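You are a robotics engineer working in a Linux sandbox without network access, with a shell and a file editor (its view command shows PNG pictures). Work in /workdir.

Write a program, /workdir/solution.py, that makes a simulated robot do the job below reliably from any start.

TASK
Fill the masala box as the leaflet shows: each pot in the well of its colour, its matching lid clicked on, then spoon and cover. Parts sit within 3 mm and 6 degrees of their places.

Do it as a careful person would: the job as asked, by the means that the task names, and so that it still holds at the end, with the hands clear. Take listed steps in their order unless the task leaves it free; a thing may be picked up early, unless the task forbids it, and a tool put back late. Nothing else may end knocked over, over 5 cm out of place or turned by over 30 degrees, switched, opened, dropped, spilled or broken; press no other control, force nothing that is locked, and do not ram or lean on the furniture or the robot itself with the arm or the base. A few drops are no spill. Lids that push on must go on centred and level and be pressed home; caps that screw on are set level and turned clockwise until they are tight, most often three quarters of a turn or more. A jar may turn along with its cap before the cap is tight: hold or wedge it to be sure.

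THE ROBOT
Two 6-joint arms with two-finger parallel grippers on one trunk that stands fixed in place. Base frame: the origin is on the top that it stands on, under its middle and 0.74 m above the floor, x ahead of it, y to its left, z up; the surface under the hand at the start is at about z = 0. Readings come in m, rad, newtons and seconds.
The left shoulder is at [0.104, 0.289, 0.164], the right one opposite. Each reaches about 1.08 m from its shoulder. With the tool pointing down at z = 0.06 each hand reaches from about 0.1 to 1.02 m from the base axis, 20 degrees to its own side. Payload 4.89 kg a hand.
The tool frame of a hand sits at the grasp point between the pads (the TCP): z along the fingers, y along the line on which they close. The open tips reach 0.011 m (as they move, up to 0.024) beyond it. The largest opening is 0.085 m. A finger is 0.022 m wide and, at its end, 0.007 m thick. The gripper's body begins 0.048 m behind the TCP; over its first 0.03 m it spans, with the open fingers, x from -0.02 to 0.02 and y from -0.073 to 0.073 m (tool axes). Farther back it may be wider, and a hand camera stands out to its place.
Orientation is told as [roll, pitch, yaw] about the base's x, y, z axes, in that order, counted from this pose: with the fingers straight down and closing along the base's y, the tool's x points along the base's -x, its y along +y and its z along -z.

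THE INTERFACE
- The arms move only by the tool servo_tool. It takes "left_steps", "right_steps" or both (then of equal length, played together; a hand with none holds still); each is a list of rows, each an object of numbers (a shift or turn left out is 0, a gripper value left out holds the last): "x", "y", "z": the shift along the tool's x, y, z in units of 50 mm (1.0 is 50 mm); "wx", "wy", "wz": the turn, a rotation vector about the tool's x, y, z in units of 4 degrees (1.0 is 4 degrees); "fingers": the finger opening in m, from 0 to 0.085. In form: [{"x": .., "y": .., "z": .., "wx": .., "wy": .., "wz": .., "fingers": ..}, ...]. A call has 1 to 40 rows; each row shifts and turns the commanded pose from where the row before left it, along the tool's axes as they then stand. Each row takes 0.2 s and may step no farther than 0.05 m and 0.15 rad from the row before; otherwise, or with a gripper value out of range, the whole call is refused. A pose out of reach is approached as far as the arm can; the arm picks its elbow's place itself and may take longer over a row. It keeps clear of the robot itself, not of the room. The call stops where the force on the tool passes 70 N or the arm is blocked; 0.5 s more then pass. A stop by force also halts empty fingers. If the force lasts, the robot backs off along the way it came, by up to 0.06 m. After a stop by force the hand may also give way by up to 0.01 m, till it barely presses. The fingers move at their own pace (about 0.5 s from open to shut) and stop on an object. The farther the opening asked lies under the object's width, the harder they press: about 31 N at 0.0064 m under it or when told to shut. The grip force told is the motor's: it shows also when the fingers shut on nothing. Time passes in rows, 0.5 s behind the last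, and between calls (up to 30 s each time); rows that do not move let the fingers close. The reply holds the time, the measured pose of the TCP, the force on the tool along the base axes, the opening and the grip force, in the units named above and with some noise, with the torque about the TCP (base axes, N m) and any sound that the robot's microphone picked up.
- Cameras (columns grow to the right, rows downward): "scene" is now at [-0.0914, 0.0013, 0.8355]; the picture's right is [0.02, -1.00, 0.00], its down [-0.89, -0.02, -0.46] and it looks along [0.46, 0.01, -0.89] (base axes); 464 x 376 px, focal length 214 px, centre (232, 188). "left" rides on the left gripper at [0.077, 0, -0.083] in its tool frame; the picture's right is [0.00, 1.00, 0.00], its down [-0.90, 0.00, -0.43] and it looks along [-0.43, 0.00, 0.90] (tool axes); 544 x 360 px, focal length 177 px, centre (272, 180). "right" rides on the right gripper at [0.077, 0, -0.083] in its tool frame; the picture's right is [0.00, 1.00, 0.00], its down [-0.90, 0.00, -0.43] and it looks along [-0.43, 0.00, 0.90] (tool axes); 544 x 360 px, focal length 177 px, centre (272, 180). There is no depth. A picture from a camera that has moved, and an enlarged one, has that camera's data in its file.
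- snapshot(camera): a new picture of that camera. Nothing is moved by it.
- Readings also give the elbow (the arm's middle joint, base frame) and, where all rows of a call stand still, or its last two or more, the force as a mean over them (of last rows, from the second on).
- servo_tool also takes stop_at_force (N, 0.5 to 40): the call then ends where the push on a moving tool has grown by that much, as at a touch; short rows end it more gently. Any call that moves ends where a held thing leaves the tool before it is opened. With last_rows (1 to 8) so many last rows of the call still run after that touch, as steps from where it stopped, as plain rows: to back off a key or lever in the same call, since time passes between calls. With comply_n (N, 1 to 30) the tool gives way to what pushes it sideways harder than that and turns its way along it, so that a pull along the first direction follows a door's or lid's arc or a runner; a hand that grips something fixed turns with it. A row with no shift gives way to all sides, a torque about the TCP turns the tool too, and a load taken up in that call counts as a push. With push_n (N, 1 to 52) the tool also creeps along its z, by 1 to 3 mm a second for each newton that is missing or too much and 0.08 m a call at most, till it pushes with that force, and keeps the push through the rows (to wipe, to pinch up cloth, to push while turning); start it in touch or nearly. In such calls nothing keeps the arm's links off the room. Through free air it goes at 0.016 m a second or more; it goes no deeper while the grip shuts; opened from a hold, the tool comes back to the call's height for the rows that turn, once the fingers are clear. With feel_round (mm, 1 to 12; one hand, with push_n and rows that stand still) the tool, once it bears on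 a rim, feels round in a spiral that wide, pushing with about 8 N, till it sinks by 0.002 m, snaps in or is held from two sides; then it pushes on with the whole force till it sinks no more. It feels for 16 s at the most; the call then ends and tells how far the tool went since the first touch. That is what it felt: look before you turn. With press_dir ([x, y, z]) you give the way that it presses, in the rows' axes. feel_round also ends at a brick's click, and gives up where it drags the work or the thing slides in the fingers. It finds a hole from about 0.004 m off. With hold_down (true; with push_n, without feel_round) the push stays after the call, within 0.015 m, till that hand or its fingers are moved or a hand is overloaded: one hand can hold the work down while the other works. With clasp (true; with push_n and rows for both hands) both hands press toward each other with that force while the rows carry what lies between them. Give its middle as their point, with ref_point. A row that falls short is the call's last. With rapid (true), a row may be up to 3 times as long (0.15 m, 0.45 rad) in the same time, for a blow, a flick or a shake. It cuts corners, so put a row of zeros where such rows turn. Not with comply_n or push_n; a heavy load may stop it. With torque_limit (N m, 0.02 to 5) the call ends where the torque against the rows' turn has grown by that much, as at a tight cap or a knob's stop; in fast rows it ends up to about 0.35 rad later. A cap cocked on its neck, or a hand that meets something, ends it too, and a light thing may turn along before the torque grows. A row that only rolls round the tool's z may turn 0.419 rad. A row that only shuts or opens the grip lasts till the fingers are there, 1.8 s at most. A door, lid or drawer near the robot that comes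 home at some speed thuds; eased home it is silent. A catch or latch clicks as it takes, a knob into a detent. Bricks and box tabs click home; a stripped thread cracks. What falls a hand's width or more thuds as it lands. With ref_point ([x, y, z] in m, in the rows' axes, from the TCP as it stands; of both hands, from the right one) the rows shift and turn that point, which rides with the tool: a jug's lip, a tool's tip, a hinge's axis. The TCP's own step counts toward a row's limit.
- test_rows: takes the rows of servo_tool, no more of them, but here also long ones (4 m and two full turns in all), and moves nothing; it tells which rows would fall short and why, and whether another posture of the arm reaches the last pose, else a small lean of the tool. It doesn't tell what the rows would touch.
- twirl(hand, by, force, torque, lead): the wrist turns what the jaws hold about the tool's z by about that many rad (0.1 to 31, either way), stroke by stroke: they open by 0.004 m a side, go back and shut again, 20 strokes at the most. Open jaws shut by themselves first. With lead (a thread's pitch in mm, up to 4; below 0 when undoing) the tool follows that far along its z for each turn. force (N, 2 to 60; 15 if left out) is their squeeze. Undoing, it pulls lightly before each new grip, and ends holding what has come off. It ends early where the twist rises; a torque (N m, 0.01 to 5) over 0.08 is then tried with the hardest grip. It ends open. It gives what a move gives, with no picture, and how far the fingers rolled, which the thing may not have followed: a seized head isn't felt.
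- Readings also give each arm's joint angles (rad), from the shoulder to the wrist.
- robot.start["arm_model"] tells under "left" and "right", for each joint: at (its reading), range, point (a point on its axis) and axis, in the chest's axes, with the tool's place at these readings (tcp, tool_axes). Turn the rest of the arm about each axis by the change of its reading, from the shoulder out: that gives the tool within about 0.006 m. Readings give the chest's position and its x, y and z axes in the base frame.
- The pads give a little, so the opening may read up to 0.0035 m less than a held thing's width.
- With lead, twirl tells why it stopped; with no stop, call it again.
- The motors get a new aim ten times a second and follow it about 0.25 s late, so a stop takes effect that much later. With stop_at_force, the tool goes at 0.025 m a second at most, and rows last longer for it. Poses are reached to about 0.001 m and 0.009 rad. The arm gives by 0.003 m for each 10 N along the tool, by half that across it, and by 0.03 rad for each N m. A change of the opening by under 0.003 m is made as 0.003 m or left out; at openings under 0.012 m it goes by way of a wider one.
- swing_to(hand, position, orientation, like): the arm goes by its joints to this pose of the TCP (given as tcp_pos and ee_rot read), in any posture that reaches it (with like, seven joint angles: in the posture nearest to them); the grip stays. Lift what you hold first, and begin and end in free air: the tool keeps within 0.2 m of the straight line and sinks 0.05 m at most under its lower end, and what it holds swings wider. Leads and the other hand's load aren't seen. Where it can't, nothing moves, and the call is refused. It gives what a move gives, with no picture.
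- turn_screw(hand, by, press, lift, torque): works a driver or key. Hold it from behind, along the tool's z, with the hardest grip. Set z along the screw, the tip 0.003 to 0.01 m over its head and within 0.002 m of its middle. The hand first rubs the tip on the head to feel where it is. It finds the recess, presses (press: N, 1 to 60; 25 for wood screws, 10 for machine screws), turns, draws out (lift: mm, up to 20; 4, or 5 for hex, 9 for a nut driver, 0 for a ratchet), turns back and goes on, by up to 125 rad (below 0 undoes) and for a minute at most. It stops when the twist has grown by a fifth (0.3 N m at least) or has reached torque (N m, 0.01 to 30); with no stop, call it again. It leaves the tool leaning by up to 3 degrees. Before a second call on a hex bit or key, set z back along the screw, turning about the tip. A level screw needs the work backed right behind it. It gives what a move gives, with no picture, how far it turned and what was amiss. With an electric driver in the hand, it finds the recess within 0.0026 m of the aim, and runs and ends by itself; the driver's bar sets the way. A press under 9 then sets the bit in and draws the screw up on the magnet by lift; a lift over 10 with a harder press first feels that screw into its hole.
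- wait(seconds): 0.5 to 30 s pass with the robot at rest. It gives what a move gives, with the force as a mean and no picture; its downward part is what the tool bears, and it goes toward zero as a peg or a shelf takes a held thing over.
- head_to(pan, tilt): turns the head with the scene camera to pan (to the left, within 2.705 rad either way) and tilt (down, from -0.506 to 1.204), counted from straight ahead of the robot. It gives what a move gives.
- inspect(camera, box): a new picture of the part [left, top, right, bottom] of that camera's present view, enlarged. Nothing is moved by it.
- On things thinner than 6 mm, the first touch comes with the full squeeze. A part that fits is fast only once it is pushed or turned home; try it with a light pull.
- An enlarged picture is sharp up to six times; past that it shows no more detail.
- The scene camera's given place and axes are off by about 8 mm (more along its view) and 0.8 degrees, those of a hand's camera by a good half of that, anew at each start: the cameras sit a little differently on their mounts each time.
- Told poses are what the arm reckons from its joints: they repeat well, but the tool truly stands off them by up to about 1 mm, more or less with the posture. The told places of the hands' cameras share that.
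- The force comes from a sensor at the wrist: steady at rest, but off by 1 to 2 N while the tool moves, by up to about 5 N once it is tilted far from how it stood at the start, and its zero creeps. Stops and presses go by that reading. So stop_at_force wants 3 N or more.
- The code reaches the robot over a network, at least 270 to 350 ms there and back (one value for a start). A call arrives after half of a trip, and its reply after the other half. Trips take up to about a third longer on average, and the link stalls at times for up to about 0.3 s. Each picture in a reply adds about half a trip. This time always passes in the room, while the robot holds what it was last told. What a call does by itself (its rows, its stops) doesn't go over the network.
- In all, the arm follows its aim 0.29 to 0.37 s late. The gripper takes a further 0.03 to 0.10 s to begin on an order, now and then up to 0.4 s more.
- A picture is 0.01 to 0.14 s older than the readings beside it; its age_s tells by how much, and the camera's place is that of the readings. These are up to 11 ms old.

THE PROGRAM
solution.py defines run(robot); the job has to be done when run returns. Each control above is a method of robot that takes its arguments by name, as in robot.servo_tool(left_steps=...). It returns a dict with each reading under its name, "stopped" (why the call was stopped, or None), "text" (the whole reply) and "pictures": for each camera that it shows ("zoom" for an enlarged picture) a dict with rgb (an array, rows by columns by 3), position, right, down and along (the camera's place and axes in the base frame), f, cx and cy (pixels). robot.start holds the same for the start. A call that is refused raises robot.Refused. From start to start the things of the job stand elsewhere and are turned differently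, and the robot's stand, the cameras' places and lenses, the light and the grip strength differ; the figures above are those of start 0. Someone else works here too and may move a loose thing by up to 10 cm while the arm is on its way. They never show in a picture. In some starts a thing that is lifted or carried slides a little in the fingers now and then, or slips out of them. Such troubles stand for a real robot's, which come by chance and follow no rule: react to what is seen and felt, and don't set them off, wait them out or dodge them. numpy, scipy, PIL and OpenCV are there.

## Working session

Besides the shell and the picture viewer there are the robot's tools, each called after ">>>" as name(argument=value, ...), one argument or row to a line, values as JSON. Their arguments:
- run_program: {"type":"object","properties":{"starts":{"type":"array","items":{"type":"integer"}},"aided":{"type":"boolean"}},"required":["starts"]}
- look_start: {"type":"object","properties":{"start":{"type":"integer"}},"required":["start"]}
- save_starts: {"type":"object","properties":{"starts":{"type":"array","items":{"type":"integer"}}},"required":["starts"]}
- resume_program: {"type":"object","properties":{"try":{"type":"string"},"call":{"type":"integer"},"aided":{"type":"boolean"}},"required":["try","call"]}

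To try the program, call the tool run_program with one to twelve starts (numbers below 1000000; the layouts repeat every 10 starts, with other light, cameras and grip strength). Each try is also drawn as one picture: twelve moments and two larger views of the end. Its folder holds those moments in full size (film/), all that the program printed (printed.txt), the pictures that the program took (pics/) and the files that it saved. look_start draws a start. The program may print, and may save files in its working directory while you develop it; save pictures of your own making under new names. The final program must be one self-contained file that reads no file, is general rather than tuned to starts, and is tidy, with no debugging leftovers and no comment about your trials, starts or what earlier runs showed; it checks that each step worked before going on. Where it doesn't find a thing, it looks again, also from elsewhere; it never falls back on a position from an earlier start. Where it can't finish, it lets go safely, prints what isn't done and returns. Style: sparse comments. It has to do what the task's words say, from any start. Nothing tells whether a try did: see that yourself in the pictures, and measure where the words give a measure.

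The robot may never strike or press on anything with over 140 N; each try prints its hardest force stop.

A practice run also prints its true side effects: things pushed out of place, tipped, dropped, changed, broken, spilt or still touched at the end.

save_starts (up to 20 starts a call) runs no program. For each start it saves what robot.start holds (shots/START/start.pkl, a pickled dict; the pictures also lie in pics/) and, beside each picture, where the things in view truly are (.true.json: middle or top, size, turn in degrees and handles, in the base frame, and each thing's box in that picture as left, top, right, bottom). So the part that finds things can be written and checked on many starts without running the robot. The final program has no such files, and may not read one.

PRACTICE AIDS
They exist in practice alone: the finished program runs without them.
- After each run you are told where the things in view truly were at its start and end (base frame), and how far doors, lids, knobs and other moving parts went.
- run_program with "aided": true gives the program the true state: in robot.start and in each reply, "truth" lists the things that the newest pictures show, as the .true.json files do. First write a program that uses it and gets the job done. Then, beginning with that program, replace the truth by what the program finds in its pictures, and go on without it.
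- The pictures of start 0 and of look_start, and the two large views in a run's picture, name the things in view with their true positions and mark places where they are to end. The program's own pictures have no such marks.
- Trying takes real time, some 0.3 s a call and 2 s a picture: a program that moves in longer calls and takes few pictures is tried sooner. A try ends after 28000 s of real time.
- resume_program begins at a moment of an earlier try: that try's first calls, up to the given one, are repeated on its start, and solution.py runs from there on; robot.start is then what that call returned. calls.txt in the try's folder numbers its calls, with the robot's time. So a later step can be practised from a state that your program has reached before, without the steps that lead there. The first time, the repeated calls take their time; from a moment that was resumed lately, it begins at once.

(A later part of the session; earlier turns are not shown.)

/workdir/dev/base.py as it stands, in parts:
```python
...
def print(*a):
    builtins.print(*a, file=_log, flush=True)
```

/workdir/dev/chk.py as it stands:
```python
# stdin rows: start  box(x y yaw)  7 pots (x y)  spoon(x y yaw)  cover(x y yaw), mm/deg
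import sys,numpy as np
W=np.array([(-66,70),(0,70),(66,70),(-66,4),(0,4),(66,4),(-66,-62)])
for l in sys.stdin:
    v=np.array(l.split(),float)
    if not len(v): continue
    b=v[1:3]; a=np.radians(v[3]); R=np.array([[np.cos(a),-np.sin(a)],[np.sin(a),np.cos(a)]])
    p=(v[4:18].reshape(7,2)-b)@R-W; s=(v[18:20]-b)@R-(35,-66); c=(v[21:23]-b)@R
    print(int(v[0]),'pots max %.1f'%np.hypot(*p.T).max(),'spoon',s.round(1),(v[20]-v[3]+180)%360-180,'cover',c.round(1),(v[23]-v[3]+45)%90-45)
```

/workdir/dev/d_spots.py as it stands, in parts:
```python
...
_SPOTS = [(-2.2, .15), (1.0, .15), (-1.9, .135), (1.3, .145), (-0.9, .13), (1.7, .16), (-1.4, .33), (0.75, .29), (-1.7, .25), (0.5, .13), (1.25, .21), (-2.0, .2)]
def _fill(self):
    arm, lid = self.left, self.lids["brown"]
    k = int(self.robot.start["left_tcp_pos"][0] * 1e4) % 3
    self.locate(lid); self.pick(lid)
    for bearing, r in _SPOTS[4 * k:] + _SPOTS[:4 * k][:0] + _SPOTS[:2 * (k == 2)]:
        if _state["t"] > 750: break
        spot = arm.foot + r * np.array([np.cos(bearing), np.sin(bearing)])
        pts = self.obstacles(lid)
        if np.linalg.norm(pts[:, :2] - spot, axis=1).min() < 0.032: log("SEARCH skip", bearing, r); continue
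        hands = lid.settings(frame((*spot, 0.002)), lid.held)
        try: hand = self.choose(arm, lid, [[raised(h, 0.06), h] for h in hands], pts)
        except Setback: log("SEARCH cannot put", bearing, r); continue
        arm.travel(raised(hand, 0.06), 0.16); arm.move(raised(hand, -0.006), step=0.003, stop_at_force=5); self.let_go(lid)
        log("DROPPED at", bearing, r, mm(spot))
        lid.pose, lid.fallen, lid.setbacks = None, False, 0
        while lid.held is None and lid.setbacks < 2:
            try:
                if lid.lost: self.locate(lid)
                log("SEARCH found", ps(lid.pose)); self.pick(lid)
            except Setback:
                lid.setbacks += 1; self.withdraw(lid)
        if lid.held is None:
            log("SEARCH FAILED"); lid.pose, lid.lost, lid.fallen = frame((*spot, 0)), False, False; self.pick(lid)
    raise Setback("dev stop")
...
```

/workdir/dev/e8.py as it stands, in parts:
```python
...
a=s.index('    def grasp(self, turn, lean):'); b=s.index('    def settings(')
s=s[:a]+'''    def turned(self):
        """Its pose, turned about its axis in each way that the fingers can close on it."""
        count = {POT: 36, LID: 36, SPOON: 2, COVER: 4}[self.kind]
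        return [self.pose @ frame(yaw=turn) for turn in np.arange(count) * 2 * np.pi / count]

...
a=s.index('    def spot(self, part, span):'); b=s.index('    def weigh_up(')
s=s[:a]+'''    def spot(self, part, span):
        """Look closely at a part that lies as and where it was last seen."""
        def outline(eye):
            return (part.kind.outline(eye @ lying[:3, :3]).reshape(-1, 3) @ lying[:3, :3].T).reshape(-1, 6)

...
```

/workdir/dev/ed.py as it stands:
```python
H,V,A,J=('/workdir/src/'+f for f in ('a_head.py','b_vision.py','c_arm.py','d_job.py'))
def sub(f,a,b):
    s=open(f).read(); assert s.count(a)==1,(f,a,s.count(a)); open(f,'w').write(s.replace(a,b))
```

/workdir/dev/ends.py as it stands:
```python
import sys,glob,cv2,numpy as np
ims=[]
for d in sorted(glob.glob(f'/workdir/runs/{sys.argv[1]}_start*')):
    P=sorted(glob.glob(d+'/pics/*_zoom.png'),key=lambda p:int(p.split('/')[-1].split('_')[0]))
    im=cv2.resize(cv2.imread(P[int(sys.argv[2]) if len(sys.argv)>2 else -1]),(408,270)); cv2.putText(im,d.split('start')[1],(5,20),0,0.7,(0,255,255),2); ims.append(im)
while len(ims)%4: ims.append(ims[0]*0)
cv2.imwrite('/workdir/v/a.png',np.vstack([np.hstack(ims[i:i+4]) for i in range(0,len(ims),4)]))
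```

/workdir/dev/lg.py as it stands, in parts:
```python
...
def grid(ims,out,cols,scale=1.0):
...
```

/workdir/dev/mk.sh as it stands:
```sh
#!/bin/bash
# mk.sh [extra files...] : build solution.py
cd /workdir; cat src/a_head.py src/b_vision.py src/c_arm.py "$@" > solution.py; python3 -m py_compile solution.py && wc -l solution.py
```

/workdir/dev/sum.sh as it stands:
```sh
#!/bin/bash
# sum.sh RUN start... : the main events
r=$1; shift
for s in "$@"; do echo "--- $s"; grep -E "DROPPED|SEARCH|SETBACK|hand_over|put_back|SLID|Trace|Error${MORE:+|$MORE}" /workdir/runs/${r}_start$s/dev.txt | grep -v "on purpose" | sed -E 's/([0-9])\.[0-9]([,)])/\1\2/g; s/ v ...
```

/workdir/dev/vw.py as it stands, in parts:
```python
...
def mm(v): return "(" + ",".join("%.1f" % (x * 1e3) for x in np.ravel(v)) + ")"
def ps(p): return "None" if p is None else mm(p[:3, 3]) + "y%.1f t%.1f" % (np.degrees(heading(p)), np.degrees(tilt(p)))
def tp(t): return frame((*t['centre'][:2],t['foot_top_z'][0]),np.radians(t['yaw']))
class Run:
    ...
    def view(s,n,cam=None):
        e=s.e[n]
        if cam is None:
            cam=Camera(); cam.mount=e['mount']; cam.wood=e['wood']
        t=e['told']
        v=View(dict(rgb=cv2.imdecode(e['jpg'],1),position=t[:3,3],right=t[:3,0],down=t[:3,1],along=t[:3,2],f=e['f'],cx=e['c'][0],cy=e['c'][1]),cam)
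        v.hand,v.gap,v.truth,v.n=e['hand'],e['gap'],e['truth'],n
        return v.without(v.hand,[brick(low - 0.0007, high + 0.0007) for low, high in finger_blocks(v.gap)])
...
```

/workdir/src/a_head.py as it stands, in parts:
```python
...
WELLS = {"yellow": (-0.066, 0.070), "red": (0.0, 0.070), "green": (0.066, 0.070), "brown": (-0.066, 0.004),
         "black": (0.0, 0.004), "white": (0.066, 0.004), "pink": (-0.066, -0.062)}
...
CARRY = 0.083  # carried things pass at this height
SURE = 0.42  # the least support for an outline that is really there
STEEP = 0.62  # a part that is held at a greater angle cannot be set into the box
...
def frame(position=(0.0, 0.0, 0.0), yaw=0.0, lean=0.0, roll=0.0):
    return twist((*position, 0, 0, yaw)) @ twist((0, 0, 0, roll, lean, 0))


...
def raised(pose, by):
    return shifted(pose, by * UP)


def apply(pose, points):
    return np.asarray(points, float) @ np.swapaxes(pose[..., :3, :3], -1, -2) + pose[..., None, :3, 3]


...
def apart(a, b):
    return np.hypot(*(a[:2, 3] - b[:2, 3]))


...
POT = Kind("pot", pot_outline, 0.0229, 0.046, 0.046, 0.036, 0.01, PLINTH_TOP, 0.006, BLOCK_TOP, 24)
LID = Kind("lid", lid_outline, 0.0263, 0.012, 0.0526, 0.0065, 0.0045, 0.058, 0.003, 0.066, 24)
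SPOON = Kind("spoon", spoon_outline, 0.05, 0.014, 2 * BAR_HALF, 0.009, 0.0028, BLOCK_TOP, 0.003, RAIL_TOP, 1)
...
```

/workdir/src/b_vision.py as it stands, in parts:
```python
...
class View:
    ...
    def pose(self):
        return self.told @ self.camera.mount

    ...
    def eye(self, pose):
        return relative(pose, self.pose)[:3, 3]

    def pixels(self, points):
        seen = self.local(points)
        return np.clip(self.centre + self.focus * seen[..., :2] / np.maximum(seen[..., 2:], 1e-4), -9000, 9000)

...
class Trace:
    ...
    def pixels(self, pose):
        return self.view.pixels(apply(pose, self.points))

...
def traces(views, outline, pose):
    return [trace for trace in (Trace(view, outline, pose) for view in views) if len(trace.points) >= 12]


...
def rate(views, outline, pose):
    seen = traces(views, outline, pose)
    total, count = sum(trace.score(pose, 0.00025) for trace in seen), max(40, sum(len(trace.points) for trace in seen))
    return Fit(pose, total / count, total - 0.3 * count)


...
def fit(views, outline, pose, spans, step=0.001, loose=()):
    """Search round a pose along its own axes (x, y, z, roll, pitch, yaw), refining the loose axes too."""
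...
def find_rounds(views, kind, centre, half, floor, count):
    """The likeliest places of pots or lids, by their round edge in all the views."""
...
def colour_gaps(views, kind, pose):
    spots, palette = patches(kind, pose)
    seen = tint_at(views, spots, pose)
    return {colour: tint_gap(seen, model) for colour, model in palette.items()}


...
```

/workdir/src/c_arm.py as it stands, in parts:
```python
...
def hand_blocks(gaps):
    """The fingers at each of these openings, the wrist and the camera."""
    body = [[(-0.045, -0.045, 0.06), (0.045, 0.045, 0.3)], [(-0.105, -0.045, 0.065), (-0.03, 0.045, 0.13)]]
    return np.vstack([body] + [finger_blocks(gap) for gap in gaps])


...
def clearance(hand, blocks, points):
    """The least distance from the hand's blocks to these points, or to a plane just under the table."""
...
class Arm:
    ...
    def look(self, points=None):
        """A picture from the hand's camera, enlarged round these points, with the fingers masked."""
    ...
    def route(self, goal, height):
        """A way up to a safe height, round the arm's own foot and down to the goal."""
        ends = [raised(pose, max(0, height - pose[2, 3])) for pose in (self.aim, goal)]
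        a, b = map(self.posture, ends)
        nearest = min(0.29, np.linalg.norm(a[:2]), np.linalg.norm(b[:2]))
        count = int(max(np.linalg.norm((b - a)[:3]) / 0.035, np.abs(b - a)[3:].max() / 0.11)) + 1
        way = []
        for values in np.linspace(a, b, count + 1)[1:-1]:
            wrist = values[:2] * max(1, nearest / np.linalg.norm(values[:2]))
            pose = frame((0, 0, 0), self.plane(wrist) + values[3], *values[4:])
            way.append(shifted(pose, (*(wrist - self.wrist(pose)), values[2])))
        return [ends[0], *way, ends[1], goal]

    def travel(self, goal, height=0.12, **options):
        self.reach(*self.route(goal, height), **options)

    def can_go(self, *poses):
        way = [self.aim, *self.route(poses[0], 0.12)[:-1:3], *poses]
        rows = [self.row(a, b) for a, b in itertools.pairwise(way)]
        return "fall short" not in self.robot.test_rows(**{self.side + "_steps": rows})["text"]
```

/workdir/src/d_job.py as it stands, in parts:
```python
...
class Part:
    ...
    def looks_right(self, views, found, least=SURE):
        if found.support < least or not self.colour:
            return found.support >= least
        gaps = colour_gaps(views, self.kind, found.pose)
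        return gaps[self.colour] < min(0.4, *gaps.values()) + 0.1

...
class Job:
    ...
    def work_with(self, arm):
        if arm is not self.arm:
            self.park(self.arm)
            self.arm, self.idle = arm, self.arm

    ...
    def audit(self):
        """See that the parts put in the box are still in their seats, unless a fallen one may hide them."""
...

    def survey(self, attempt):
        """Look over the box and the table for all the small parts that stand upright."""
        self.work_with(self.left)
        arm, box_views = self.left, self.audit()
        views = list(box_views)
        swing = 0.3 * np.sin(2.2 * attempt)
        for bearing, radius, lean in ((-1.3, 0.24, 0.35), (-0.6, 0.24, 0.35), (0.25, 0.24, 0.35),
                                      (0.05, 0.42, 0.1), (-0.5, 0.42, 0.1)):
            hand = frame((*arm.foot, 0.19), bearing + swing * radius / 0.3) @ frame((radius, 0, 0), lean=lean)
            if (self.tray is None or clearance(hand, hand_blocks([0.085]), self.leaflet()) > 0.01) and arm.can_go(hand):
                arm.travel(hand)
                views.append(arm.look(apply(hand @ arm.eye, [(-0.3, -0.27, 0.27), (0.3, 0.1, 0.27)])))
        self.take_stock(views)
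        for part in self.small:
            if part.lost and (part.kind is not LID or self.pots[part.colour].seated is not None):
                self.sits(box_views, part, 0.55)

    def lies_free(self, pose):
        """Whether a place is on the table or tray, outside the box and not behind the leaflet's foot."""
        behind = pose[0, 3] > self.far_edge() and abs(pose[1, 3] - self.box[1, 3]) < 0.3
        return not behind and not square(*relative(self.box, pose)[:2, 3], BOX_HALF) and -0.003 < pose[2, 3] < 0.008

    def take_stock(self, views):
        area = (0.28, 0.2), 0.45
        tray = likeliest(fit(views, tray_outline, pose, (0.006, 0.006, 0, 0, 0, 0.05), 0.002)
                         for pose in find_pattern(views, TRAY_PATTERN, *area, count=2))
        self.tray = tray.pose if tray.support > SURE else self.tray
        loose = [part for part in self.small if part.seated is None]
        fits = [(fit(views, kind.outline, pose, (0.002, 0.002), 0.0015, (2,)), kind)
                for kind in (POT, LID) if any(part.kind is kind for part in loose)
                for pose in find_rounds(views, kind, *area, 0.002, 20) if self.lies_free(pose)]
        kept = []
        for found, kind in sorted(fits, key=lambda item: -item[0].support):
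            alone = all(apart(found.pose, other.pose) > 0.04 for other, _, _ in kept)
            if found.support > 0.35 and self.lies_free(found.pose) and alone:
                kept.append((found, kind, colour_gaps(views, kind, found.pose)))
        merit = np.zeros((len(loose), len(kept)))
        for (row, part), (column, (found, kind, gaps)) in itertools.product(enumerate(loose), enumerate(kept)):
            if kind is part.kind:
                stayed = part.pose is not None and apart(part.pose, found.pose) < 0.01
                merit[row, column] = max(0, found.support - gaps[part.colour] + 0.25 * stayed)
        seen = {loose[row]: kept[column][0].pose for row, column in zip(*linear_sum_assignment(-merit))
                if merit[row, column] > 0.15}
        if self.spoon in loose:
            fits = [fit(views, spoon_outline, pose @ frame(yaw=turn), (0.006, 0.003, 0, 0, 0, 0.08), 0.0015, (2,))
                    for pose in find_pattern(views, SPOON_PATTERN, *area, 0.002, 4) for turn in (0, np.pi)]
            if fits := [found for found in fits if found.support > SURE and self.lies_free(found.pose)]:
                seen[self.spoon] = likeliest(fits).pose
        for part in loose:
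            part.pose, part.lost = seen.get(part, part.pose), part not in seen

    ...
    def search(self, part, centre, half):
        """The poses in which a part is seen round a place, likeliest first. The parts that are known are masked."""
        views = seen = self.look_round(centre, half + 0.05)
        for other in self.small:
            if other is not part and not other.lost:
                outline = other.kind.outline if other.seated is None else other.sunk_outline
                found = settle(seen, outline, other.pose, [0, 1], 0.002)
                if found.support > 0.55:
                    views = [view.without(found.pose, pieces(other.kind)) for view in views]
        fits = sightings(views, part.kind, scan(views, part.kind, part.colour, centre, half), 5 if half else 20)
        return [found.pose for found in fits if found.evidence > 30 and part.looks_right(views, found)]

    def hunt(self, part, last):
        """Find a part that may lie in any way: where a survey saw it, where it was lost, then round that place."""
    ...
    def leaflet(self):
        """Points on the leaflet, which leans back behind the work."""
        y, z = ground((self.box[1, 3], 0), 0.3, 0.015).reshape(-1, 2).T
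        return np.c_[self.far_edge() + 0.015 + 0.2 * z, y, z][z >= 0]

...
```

```bash
cd /workdir/dev; python3 - <<'E'
from ed import *
sub(J,'''    def survey(self, attempt):
        """Look over the box and the table for all the small parts that stand upright."""
        self.work_with(self.left)
        arm, box_views = self.left, self.audit()
        views = list(box_views)
        swing = 0.3 * np.sin(2.2 * attempt)
        for bearing, radius, lean in ((-1.3, 0.24, 0.35), (-0.6, 0.24, 0.35), (0.25, 0.24, 0.35),
                                      (0.05, 0.42, 0.1), (-0.5, 0.42, 0.1)):
            hand = frame((*arm.foot, 0.19), bearing + swing * radius / 0.3) @ frame((radius, 0, 0), lean=lean)
            if (self.tray is None or clearance(hand, hand_blocks([0.085]), self.leaflet()) > 0.01) and arm.can_go(hand):
                arm.travel(hand)
                views.append(arm.look(apply(hand @ arm.eye, [(-0.3, -0.27, 0.27), (0.3, 0.1, 0.27)])))
        self.take_stock(views)
''','''    def view_table(self, stands, swing):
        """Views of the table from these stands: bearing and distance from the arm's foot."""
        arm, views = self.arm, []
        for bearing, radius in stands:
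            lean = 0.35 if radius < 0.3 else 0.1
            hand = frame((*arm.foot, 0.19), bearing + swing * radius) @ frame((radius, 0, 0), lean=lean)
            if (self.tray is None or clearance(hand, hand_blocks([0.085]), self.leaflet()) > 0.01) and arm.can_go(hand):
                arm.travel(hand)
                views.append(arm.look(apply(hand @ arm.eye, [(-0.3, -0.27, 0.27), (0.3, 0.1, 0.27)])))
        return views

    def survey(self, attempt):
        """Look over the box and the table for all the small parts that stand upright, farther round if need be."""
        self.work_with(self.left)
        box_views, swing = self.audit(), np.sin(2.2 * attempt)
        views = box_views + self.view_table([(-1.3, 0.24), (-0.6, 0.24), (0.25, 0.24), (0.05, 0.42), (-0.5, 0.42)], swing)
        self.take_stock(views)
        if attempt > 1 or any(part.lost and not part.fallen for part in self.small):
            self.take_stock(views + self.view_table([(-1.85, 0.24), (1.1, 0.22), (0.5, 0.32)], 0))
''')
sub(J,'''        return [found.pose for found in fits if found.evidence > 30 and part.looks_right(views, found)]
''','''        return [found.pose for found in fits
                if found.evidence > 30 and abs(found.pose[1, 3]) < SIDE_REACH and part.looks_right(views, found)]
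''')
sub(H,'''SURE = 0.42''','''SIDE_REACH = 0.64  # the hands take nothing that lies farther out to the side
SURE = 0.42''')
sub(A,'''        way = []
        for values in np.linspace(a, b, count + 1)[1:-1]:
            wrist = values[:2] * max(1, nearest / np.linalg.norm(values[:2]))
''','''        bulge = 0.2 * max(0, abs(np.arctan2(a[1], a[0]) - np.arctan2(b[1], b[0])) - 2)
        way = []
        for share in np.arange(1, count) / count:
            values = a + share * (b - a)
            wrist = values[:2] + (bulge * np.sin(np.pi * share), 0)
            wrist *= max(1, nearest / np.linalg.norm(wrist))
''')
sub(A,"round the arm's own foot and down","round the front of the arm's own foot and down")
E
cd ..; awk 'length>120{print FILENAME":"FNR": "length}' src/*.py
python3 - <<'E'
import cv2,numpy as np
ims=[cv2.imread(f'/workdir/runs/024_start{s}/film/'+sorted(__import__('os').listdir(f'/workdir/runs/024_start{s}/film'))[0]) for s in (3,7,0,8,2,6)]
cv2.imwrite('/workdir/v/a.png',np.vstack([np.hstack(ims[:3]),np.hstack(ims[3:])]))
E
```

```text
src/d_job.py:262: 122
```

View /workdir/v/a.png

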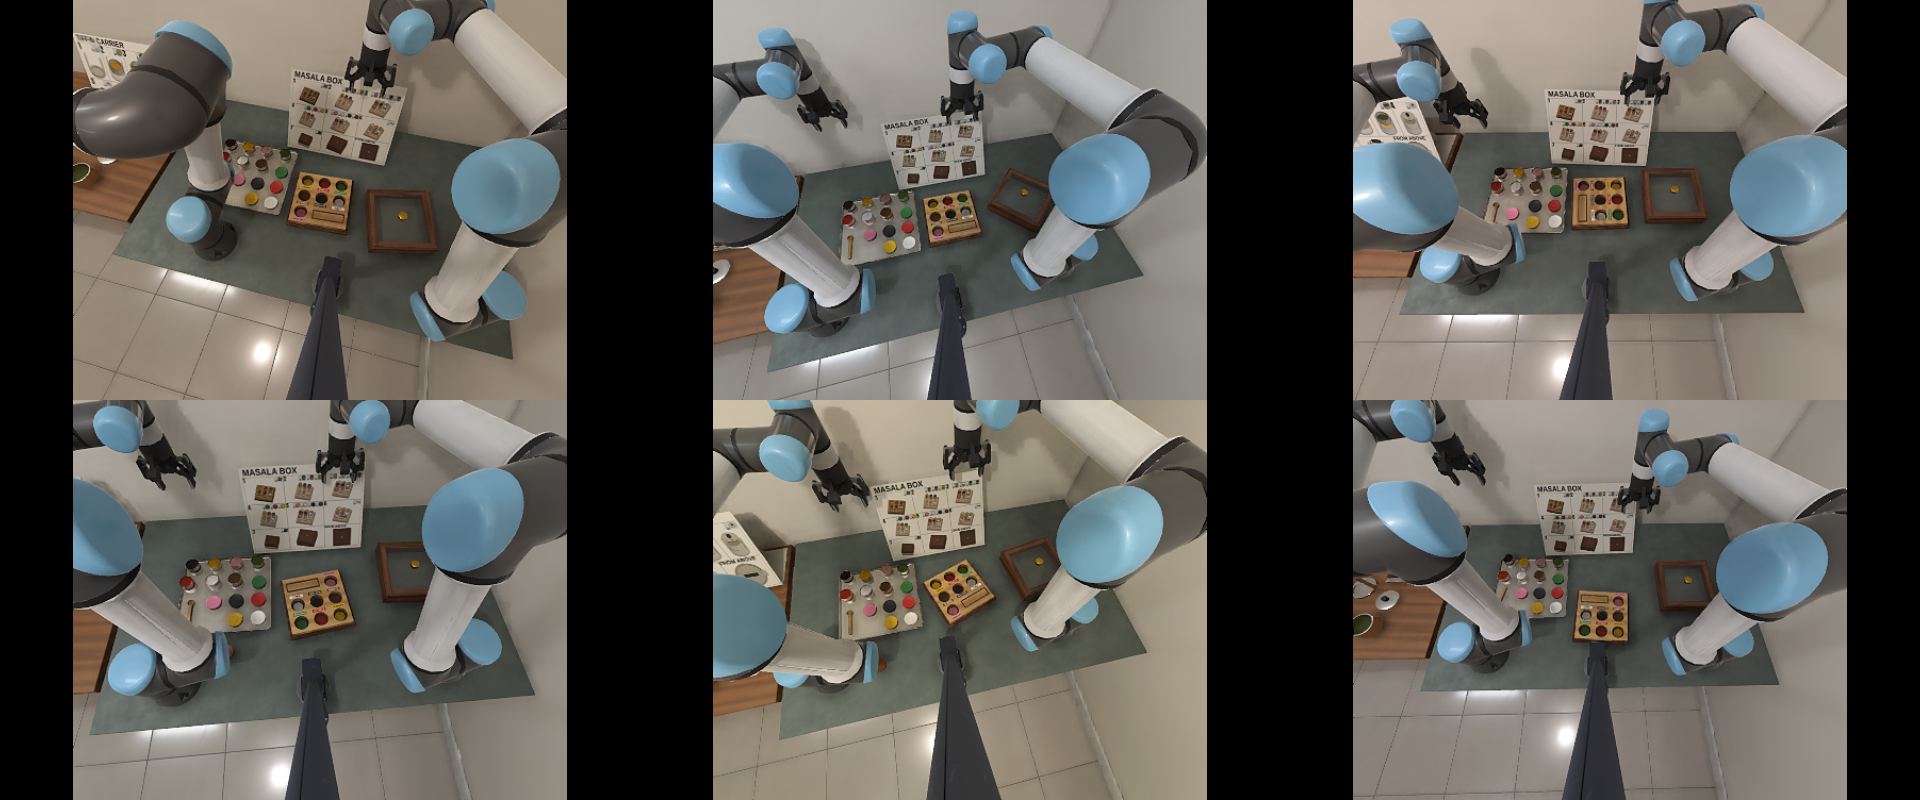

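```bash
cd /workdir/dev; python3 - <<'E'
from ed import *
sub(J,'''        views = box_views + self.view_table([(-1.3, 0.24), (-0.6, 0.24), (0.25, 0.24), (0.05, 0.42), (-0.5, 0.42)], swing)
''','''        stands = [(-1.3, 0.24), (-0.6, 0.24), (0.25, 0.24), (0.05, 0.42), (-0.5, 0.42)]
        views = box_views + self.view_table(stands, np.sin(2.2 * attempt))
''')
sub(J,"        box_views, swing = self.audit(), np.sin(2.2 * attempt)\n","        box_views = self.audit()\n")
s=open('d_spots.py').read()
s=s.replace("_SPOTS[4 * k:] + _SPOTS[:4 * k][:0] + _SPOTS[:2 * (k == 2)]","[(-2.2, .15), (1.7, .16), (-2.05, .135), (1.35, .155), (-2.3, .17), (1.05, .16), (1.9, .15)]")
open('d_spots.py','w').write(s)
E
cd ..; dev/mk.sh src/d_job.py dev/wrap.py dev/d_spots.py
```

```text
1645 solution.py
```

>>> run_program(
  starts=[3,0,25],
  aided=true,
)

```text
start 3: the program ran to its end; ended at 478 s after 226 calls; force stops 0; side effects: none; picture: runs/025_start3/film.png
truly, at the start (base frame, m): masala box base middle [0.291, 0.089, 0.022], turned -86.0 degrees; turmeric pot middle [0.45, 0.435, 0.027], turned -89.0 degrees; chilli pot middle [0.378, 0.512, 0.027], turned -89.0 degrees; fenugreek pot middle [0.454, 0.279, 0.027], turned -89.0 degrees; cumin pot middle [0.382, 0.356, 0.027], turned -89.0 degrees; mustard pot middle [0.449, 0.513, 0.027], turned -89.0 degrees; salt pot middle [0.38, 0.434, 0.027], turned -89.0 degrees; rock salt pot middle [0.452, 0.357, 0.027], turned -89.0 degrees; wooden spice spoon middle [0.272, 0.509, 0.011], turned 1.0 degrees; masala box cover middle [0.276, -0.201, 0.042], turned -78.0 degrees; yellow spice lid middle [0.24, 0.353, 0.01], turned 91.0 degrees; red spice lid middle [0.313, 0.276, 0.01], turned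 91.0 degrees; green spice lid middle [0.383, 0.278, 0.01], turned 91.0 degrees; brown spice lid middle [0.165, 0.514, 0.006], turned -151.0 degrees; black spice lid middle [0.311, 0.354, 0.01], turned 91.0 degrees; white spice lid middle [0.242, 0.275, 0.01], turned 91.0 degrees
truly, at the end (base frame, m): masala box base middle [0.291, 0.089, 0.022], turned -86.0 degrees; turmeric pot middle [0.45, 0.435, 0.027], turned -89.0 degrees; chilli pot middle [0.378, 0.512, 0.027], turned -89.0 degrees; fenugreek pot middle [0.454, 0.279, 0.027], turned -89.0 degrees; cumin pot middle [0.382, 0.356, 0.027], turned -89.0 degrees; mustard pot middle [0.449, 0.513, 0.027], turned -89.0 degrees; salt pot middle [0.38, 0.434, 0.027], turned -89.0 degrees; rock salt pot middle [0.452, 0.357, 0.027], turned -89.0 degrees; wooden spice spoon middle [0.272, 0.509, 0.011], turned 1.0 degrees; masala box cover middle [0.276, -0.201, 0.042], turned -78.0 degrees; yellow spice lid middle [0.24, 0.353, 0.01], turned 91.0 degrees; red spice lid middle [0.313, 0.276, 0.01], turned 91.0 degrees; green spice lid middle [0.383, 0.278, 0.01], turned 91.0 degrees; brown spice lid middle [0.235, 0.432, 0.01], turned -178.0 degrees; black spice lid middle [0.311, 0.354, 0.01], turned 91.0 degrees; white spice lid middle [0.242, 0.275, 0.01], turned 91.0 degrees
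Stopped: dev stop. Not done: yellow pot, red pot, green pot, brown pot, black pot, white pot, pink pot, yellow lid, red lid, green lid, brown lid, black lid, white lid, pink lid, spoon, cover.

start 0: the program ran to its end; ended at 642 s after 297 calls; force stops 0; side effects: none; picture: runs/025_start0/film.png
truly, at the start (base frame, m): masala box base middle [0.331, -0.008, 0.022], turned -178.0 degrees; turmeric pot middle [0.459, 0.329, 0.027], turned -90.0 degrees; chilli pot middle [0.388, 0.407, 0.027], turned -90.0 degrees; fenugreek pot middle [0.459, 0.173, 0.027], turned -90.0 degrees; cumin pot middle [0.388, 0.251, 0.027], turned -90.0 degrees; mustard pot middle [0.459, 0.407, 0.027], turned -90.0 degrees; salt pot middle [0.388, 0.329, 0.027], turned -90.0 degrees; rock salt pot middle [0.459, 0.251, 0.027], turned -90.0 degrees; wooden spice spoon middle [0.282, 0.407, 0.011], turned 0.0 degrees; masala box cover middle [0.354, -0.297, 0.042], turned -90.0 degrees; yellow spice lid middle [0.247, 0.251, 0.01], turned 90.0 degrees; red spice lid middle [0.318, 0.173, 0.01], turned 90.0 degrees; green spice lid middle [0.388, 0.173, 0.01], turned 90.0 degrees; black spice lid middle [0.318, 0.251, 0.01], turned 90.0 degrees; white spice lid middle [0.249, 0.163, 0.01], turned -84.0 degrees; pink spice lid middle [0.284, 0.337, 0.01], turned -117.0 degrees
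truly, at the end (base frame, m): masala box base middle [0.331, -0.008, 0.022], turned -178.0 degrees; turmeric pot middle [0.459, 0.329, 0.027], turned -90.0 degrees; chilli pot middle [0.388, 0.407, 0.027], turned -90.0 degrees; fenugreek pot middle [0.459, 0.173, 0.027], turned -90.0 degrees; cumin pot middle [0.388, 0.251, 0.027], turned -90.0 degrees; mustard pot middle [0.459, 0.407, 0.027], turned -90.0 degrees; salt pot middle [0.388, 0.329, 0.027], turned -90.0 degrees; rock salt pot middle [0.459, 0.251, 0.027], turned -90.0 degrees; wooden spice spoon middle [0.282, 0.407, 0.011], turned 0.0 degrees; masala box cover middle [0.354, -0.297, 0.042], turned -90.0 degrees; yellow spice lid middle [0.247, 0.251, 0.01], turned 90.0 degrees; red spice lid middle [0.318, 0.173, 0.01], turned 90.0 degrees; green spice lid middle [0.388, 0.173, 0.01], turned 90.0 degrees; brown spice lid middle [0.235, 0.366, 0.01], turned 54.0 degrees; black spice lid middle [0.318, 0.251, 0.01], turned 90.0 degrees; white spice lid middle [0.249, 0.163, 0.01], turned -84.0 degrees
Stopped: dev stop. Not done: yellow pot, red pot, green pot, brown pot, black pot, white pot, pink pot, yellow lid, red lid, green lid, brown lid, black lid, white lid, pink lid, spoon, cover.

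start 25: the program ran to its end; ended at 1074 s after 414 calls; force stops 0; side effects: none; picture: runs/025_start25/film.png
truly, at the start (base frame, m): masala box base middle [0.253, -0.039, 0.022], turned -82.0 degrees; turmeric pot middle [0.409, 0.329, 0.027], turned -90.0 degrees; chilli pot middle [0.338, 0.394, 0.027], turned -177.0 degrees; fenugreek pot middle [0.426, 0.181, 0.027], turned 81.0 degrees; cumin pot middle [0.338, 0.251, 0.027], turned -90.0 degrees; mustard pot middle [0.409, 0.407, 0.027], turned -90.0 degrees; salt pot middle [0.338, 0.329, 0.027], turned -90.0 degrees; rock salt pot middle [0.409, 0.251, 0.027], turned -90.0 degrees; masala box cover middle [0.317, -0.338, 0.042], turned -91.0 degrees; yellow spice lid middle [0.197, 0.251, 0.01], turned 90.0 degrees; red spice lid middle [0.268, 0.173, 0.01], turned 90.0 degrees; green spice lid middle [0.338, 0.173, 0.01], turned 90.0 degrees; brown spice lid middle [0.114, 0.275, 0.006], turned 35.0 degrees; black spice lid middle [0.268, 0.251, 0.01], turned 90.0 degrees; white spice lid middle [0.197, 0.173, 0.01], turned 90.0 degrees; pink spice lid middle [0.256, 0.343, 0.01], turned -173.0 degrees
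truly, at the end (base frame, m): masala box base middle [0.253, -0.039, 0.022], turned -82.0 degrees; turmeric pot middle [0.409, 0.329, 0.027], turned -90.0 degrees; chilli pot middle [0.338, 0.394, 0.027], turned -177.0 degrees; fenugreek pot middle [0.426, 0.181, 0.027], turned 81.0 degrees; cumin pot middle [0.338, 0.251, 0.027], turned -90.0 degrees; mustard pot middle [0.409, 0.407, 0.027], turned -90.0 degrees; salt pot middle [0.338, 0.329, 0.027], turned -90.0 degrees; rock salt pot middle [0.409, 0.251, 0.027], turned -90.0 degrees; wooden spice spoon middle [0.232, 0.407, 0.011], turned 0.0 degrees; masala box cover middle [0.317, -0.338, 0.042], turned -91.0 degrees; yellow spice lid middle [0.197, 0.251, 0.01], turned 90.0 degrees; red spice lid middle [0.268, 0.173, 0.01], turned 90.0 degrees; green spice lid middle [0.338, 0.173, 0.01], turned 90.0 degrees; brown spice lid middle [0.391, 0.093, 0.006], turned -47.0 degrees; black spice lid middle [0.268, 0.251, 0.01], turned 90.0 degrees; white spice lid middle [0.197, 0.173, 0.01], turned 90.0 degrees
Stopped: dev stop. Not done: yellow pot, red pot, green pot, brown pot, black pot, white pot, pink pot, yellow lid, red lid, green lid, brown lid, black lid, white lid, pink lid, spoon, cover.
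```

```bash
cd /workdir; W=110 MORE="stock" dev/sum.sh 025 3 0 25 | grep -v "SEARCH [0-9]*s" | grep -v "SETBACK the hand cannot" | sed 's/ y-*[0-9.]* t0.0//; s/ tray .* lost/ lost/; s/\[[0-9]* [0-9]*s\] stock [0-9]*s//' | awk '/^---/{print ""} {printf "%s | ", $0}'
```

```text
--- 3 |  lost:  | [58 123s] DROPPED at -2.2 0.15 (-28,298) |  lost: brown lid |  lost:  | [86 176s] SEARCH found (-29,298,-0)y0.0 t0.0 | [99 221s] DROPPED at 1.7 0.16 (39,578) |  lost: brown lid |  lost:  | [127 272s] SEARCH found (38,578,-1)y0.0 t0.0 | [140 295s] SEARCH cannot put -2.05 0.135 | [145 309s] DROPPED at 1.35 0.155 (93,571) |  lost:  | [164 337s] SEARCH found (93,572,1)y0.0 t0.0 | [177 379s] DROPPED at -2.3 0.17 (-53,293) |  lost: brown lid |  lost:  | [205 430s] SEARCH found (-55,293,-1)y0.0 t0.0 | [218 457s] SEARCH cannot put 1.05 0.16 | [220 457s] SEARCH cannot put 1.9 0.15 | [220 457s] SETBACK dev stop | [220 457s] == put_back brown lid | 
--- 0 |  lost:  | [58 120s] DROPPED at -2.2 0.15 (-28,298) |  lost: brown lid |  lost:  | [86 174s] SEARCH found (-29,298,-2)y0.0 t0.0 | [99 221s] DROPPED at 1.7 0.16 (39,578) |  lost:  | [118 250s] SEARCH found (39,579,-0)y0.0 t0.0 | [131 275s] SEARCH cannot put -2.05 0.135 | [136 290s] DROPPED at 1.35 0.155 (93,571) |  lost:  | [155 319s] SEARCH found (94,572,-1)y0.0 t0.0 | [168 361s] DROPPED at -2.3 0.17 (-53,293) |  lost: brown lid |  lost:  | [196 414s] SEARCH found (-54,296,-2)y0.0 t0.0 | [199 430s] SETBACK the brown lid is not where it was |  lost:  | [219 462s] SEARCH found (11,236,-1)y0.0 t0.0 | [232 502s] DROPPED at 1.05 0.16 (139,558) |  lost:  | [251 531s] SEARCH found (138,557,-0)y0.0 t0.0 | [264 568s] DROPPED at 1.9 0.15 (11,561) |  lost:  | [283 597s] SEARCH found (10,563,-2)y0.0 t0.0 | [291 623s] SETBACK dev stop | [291 623s] ==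 put_back brown lid | 
--- 25 |  lost:  | [58 115s] DROPPED at -2.2 0.15 (-28,298) |  lost: brown lid |  lost:  | [86 167s] SEARCH found (-28,300,-2)y0.0 t0.0 | [99 212s] DROPPED at 1.7 0.16 (39,578) |  lost: brown lid |  lost: brown lid | [213 539s] SEARCH found (39,577,-0)y120.2 t0.0 | [226 564s] SEARCH cannot put -2.05 0.135 | [231 577s] DROPPED at 1.35 0.155 (93,571) |  lost:  | [250 605s] SEARCH found (93,568,-0)y0.0 t0.0 | [263 646s] DROPPED at -2.3 0.17 (-53,293) |  lost: brown lid |  lost: brown lid | [400 1036s] SEARCH found (-52,293,0)y59.9 t0.0 | [408 1058s] SETBACK dev stop | [408 1058s] == put_back brown lid | 
```

```bash
cd /workdir/dev; cat > m5.py <<'E'
from vw import *
r=Run('025_start25'); ims=[]
for lo,hi,spot in ((100,128,(.039,.578)),(264,292,(-.053,.293))):
    V=[r.view(n) for n in sorted(r.e) if lo<=n<=hi]; p=frame((*spot,0))
    R=find_rounds(V,LID,(0.28,0.2),0.45,0.002,40); d=[apart(p,q) for q in R]; k=int(np.argmin(d)); print('rank',k,mm(d[k]))
    f=fit(V,lid_outline,raised(p,0.002),(0.002,0.002),0.0015,(2,)); print(ps(f.pose),f[1:],{c:round(float(g),2) for c,g in colour_gaps(V,LID,f.pose).items()})
    for v in V:
        t=traces([v],lid_outline,f.pose)
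        if t:
            print(v.n,len(t[0].points),round(rate([v],lid_outline,f.pose).support,2),v.eye(p),end='; ')
            c=v.pixels(p[:3,3]); im=cv2.getRectSubPix(v.rgb,(120,120),tuple(map(float,c))); im=cv2.resize((255*(im/255.)**0.7).astype(np.uint8),(240,240)); cv2.putText(im,str(v.n),(5,20),0,0.7,(0,255,255),2); ims.append(im)
    print()
grid(ims,'a.png',6)
E
python3 m5.py
```

```text
rank 4 (1.0)
(37.8,578.6,-3.4)y0.0 t0.0 (np.float64(0.6805623321444304), np.float64(85.24596240035241)) {'yellow': 0.72, 'red': 0.82, 'green': 0.91, 'brown': 0.16, 'black': 0.34, 'white': 0.33, 'pink': 0.27}
112 115 0.66 [ 0.21 -0.11  0.3 ]; 124 109 0.7 [0.1 0.  0.3]; 
rank 15 (0.0)
(-55.1,294.4,-3.9)y0.0 t0.0 (np.float64(0.473481514712696), np.float64(55.86104773748812)) {'yellow': 0.75, 'red': 0.85, 'green': 0.88, 'brown': 0.11, 'black': 0.26, 'white': 0.36, 'pink': 0.31}
270 114 0.65 [ 0.16 -0.06  0.3 ]; 273 101 0.07 [0.28 0.01 0.3 ]; 285 107 0.66 [ 0.06 -0.06  0.3 ]; 
```

View /workdir/v/a.png

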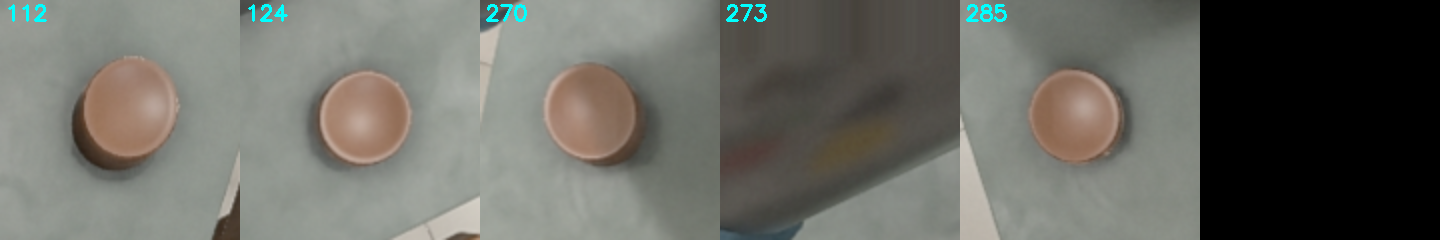

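```bash
cd /workdir/dev; python3 - <<'E'
from ed import *
sub(J,"and -0.003 < pose[2, 3] < 0.008","and abs(pose[2, 3] - 0.001) < 0.008")
sub(J,"find_rounds(views, kind, *area, 0.002, 20)","find_rounds(views, kind, *area, 0.002, 26)")
E
cat > m6.py <<'E'
# replay the first survey of every logged run through take_stock
from vw import *
import os
N=dict(zip(WELLS, ("turmeric", "chilli", "fenugreek", "cumin", "mustard", "salt", "rock salt")))
for d in sorted(glob.glob('/workdir/runs/02[1245]_*'))[int(sys.argv[1])::2]:
    r=Run(os.path.basename(d)); ns=[n for n in sorted(r.e) if 27<n<46]; V=[r.view(n) for n in ns]
    j=Job.__new__(Job); j.pots,j.lids=({c:Part(k,c) for c in WELLS} for k in (POT,LID)); j.spoon=Part(SPOON); j.small=[*j.pots.values(),*j.lids.values(),j.spoon]; j.tray=None
    T=V[-1].truth; j.box=tp(T['masala box base']); t=time.time(); j.take_stock(V); e=[];z=[]
    for p in j.small:
        nm={"pot":N.get(p.colour,"")+" pot","lid":p.colour+" spice lid","spoon":"wooden spice spoon"}[p.kind.name]
        if p.lost: print('LOST',p)
        elif nm in T: e.append(apart(p.pose,tp(T[nm]))); z.append(p.pose[2,3]-T[nm]['foot_top_z'][0])
    print(os.path.basename(d),len(e),'max',mm(max(e)),'dz',mm([min(z),max(z)]),'%.0fs'%(time.time()-t))
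E
(python3 m6.py 0 > /tmp/a0 &  python3 m6.py 1 > /tmp/a1; wait); cat /tmp/a0 /tmp/a1
```

```text
021_start2 14 max (1.8) dz (-1.6,0.6) 7s
022_start14 14 max (2.4) dz (-1.6,0.6) 7s
022_start18 14 max (1.2) dz (-2.1,0.2) 7s
022_start7 15 max (1.7) dz (-1.0,1.0) 7s
024_start2 14 max (1.9) dz (-1.6,0.5) 7s
024_start6 15 max (1.0) dz (-2.0,0.7) 7s
024_start8 14 max (1.4) dz (-0.9,1.1) 6s
025_start25 15 max (2.6) dz (-1.8,0.7) 7s
022_start11 14 max (1.1) dz (-4.9,0.3) 7s
022_start16 15 max (1.6) dz (-2.1,0.1) 7s
022_start5 15 max (1.8) dz (-1.7,0.2) 7s
024_start0 15 max (2.2) dz (-1.5,0.4) 7s
024_start3 14 max (1.8) dz (-1.6,0.7) 7s
024_start7 15 max (1.5) dz (-1.3,0.9) 7s
025_start0 15 max (2.4) dz (-2.2,0.4) 7s
025_start3 14 max (2.3) dz (-1.4,1.1) 7s
```

```bash
cd /workdir; dev/mk.sh src/d_job.py dev/wrap.py
```

```text
1617 solution.py
```

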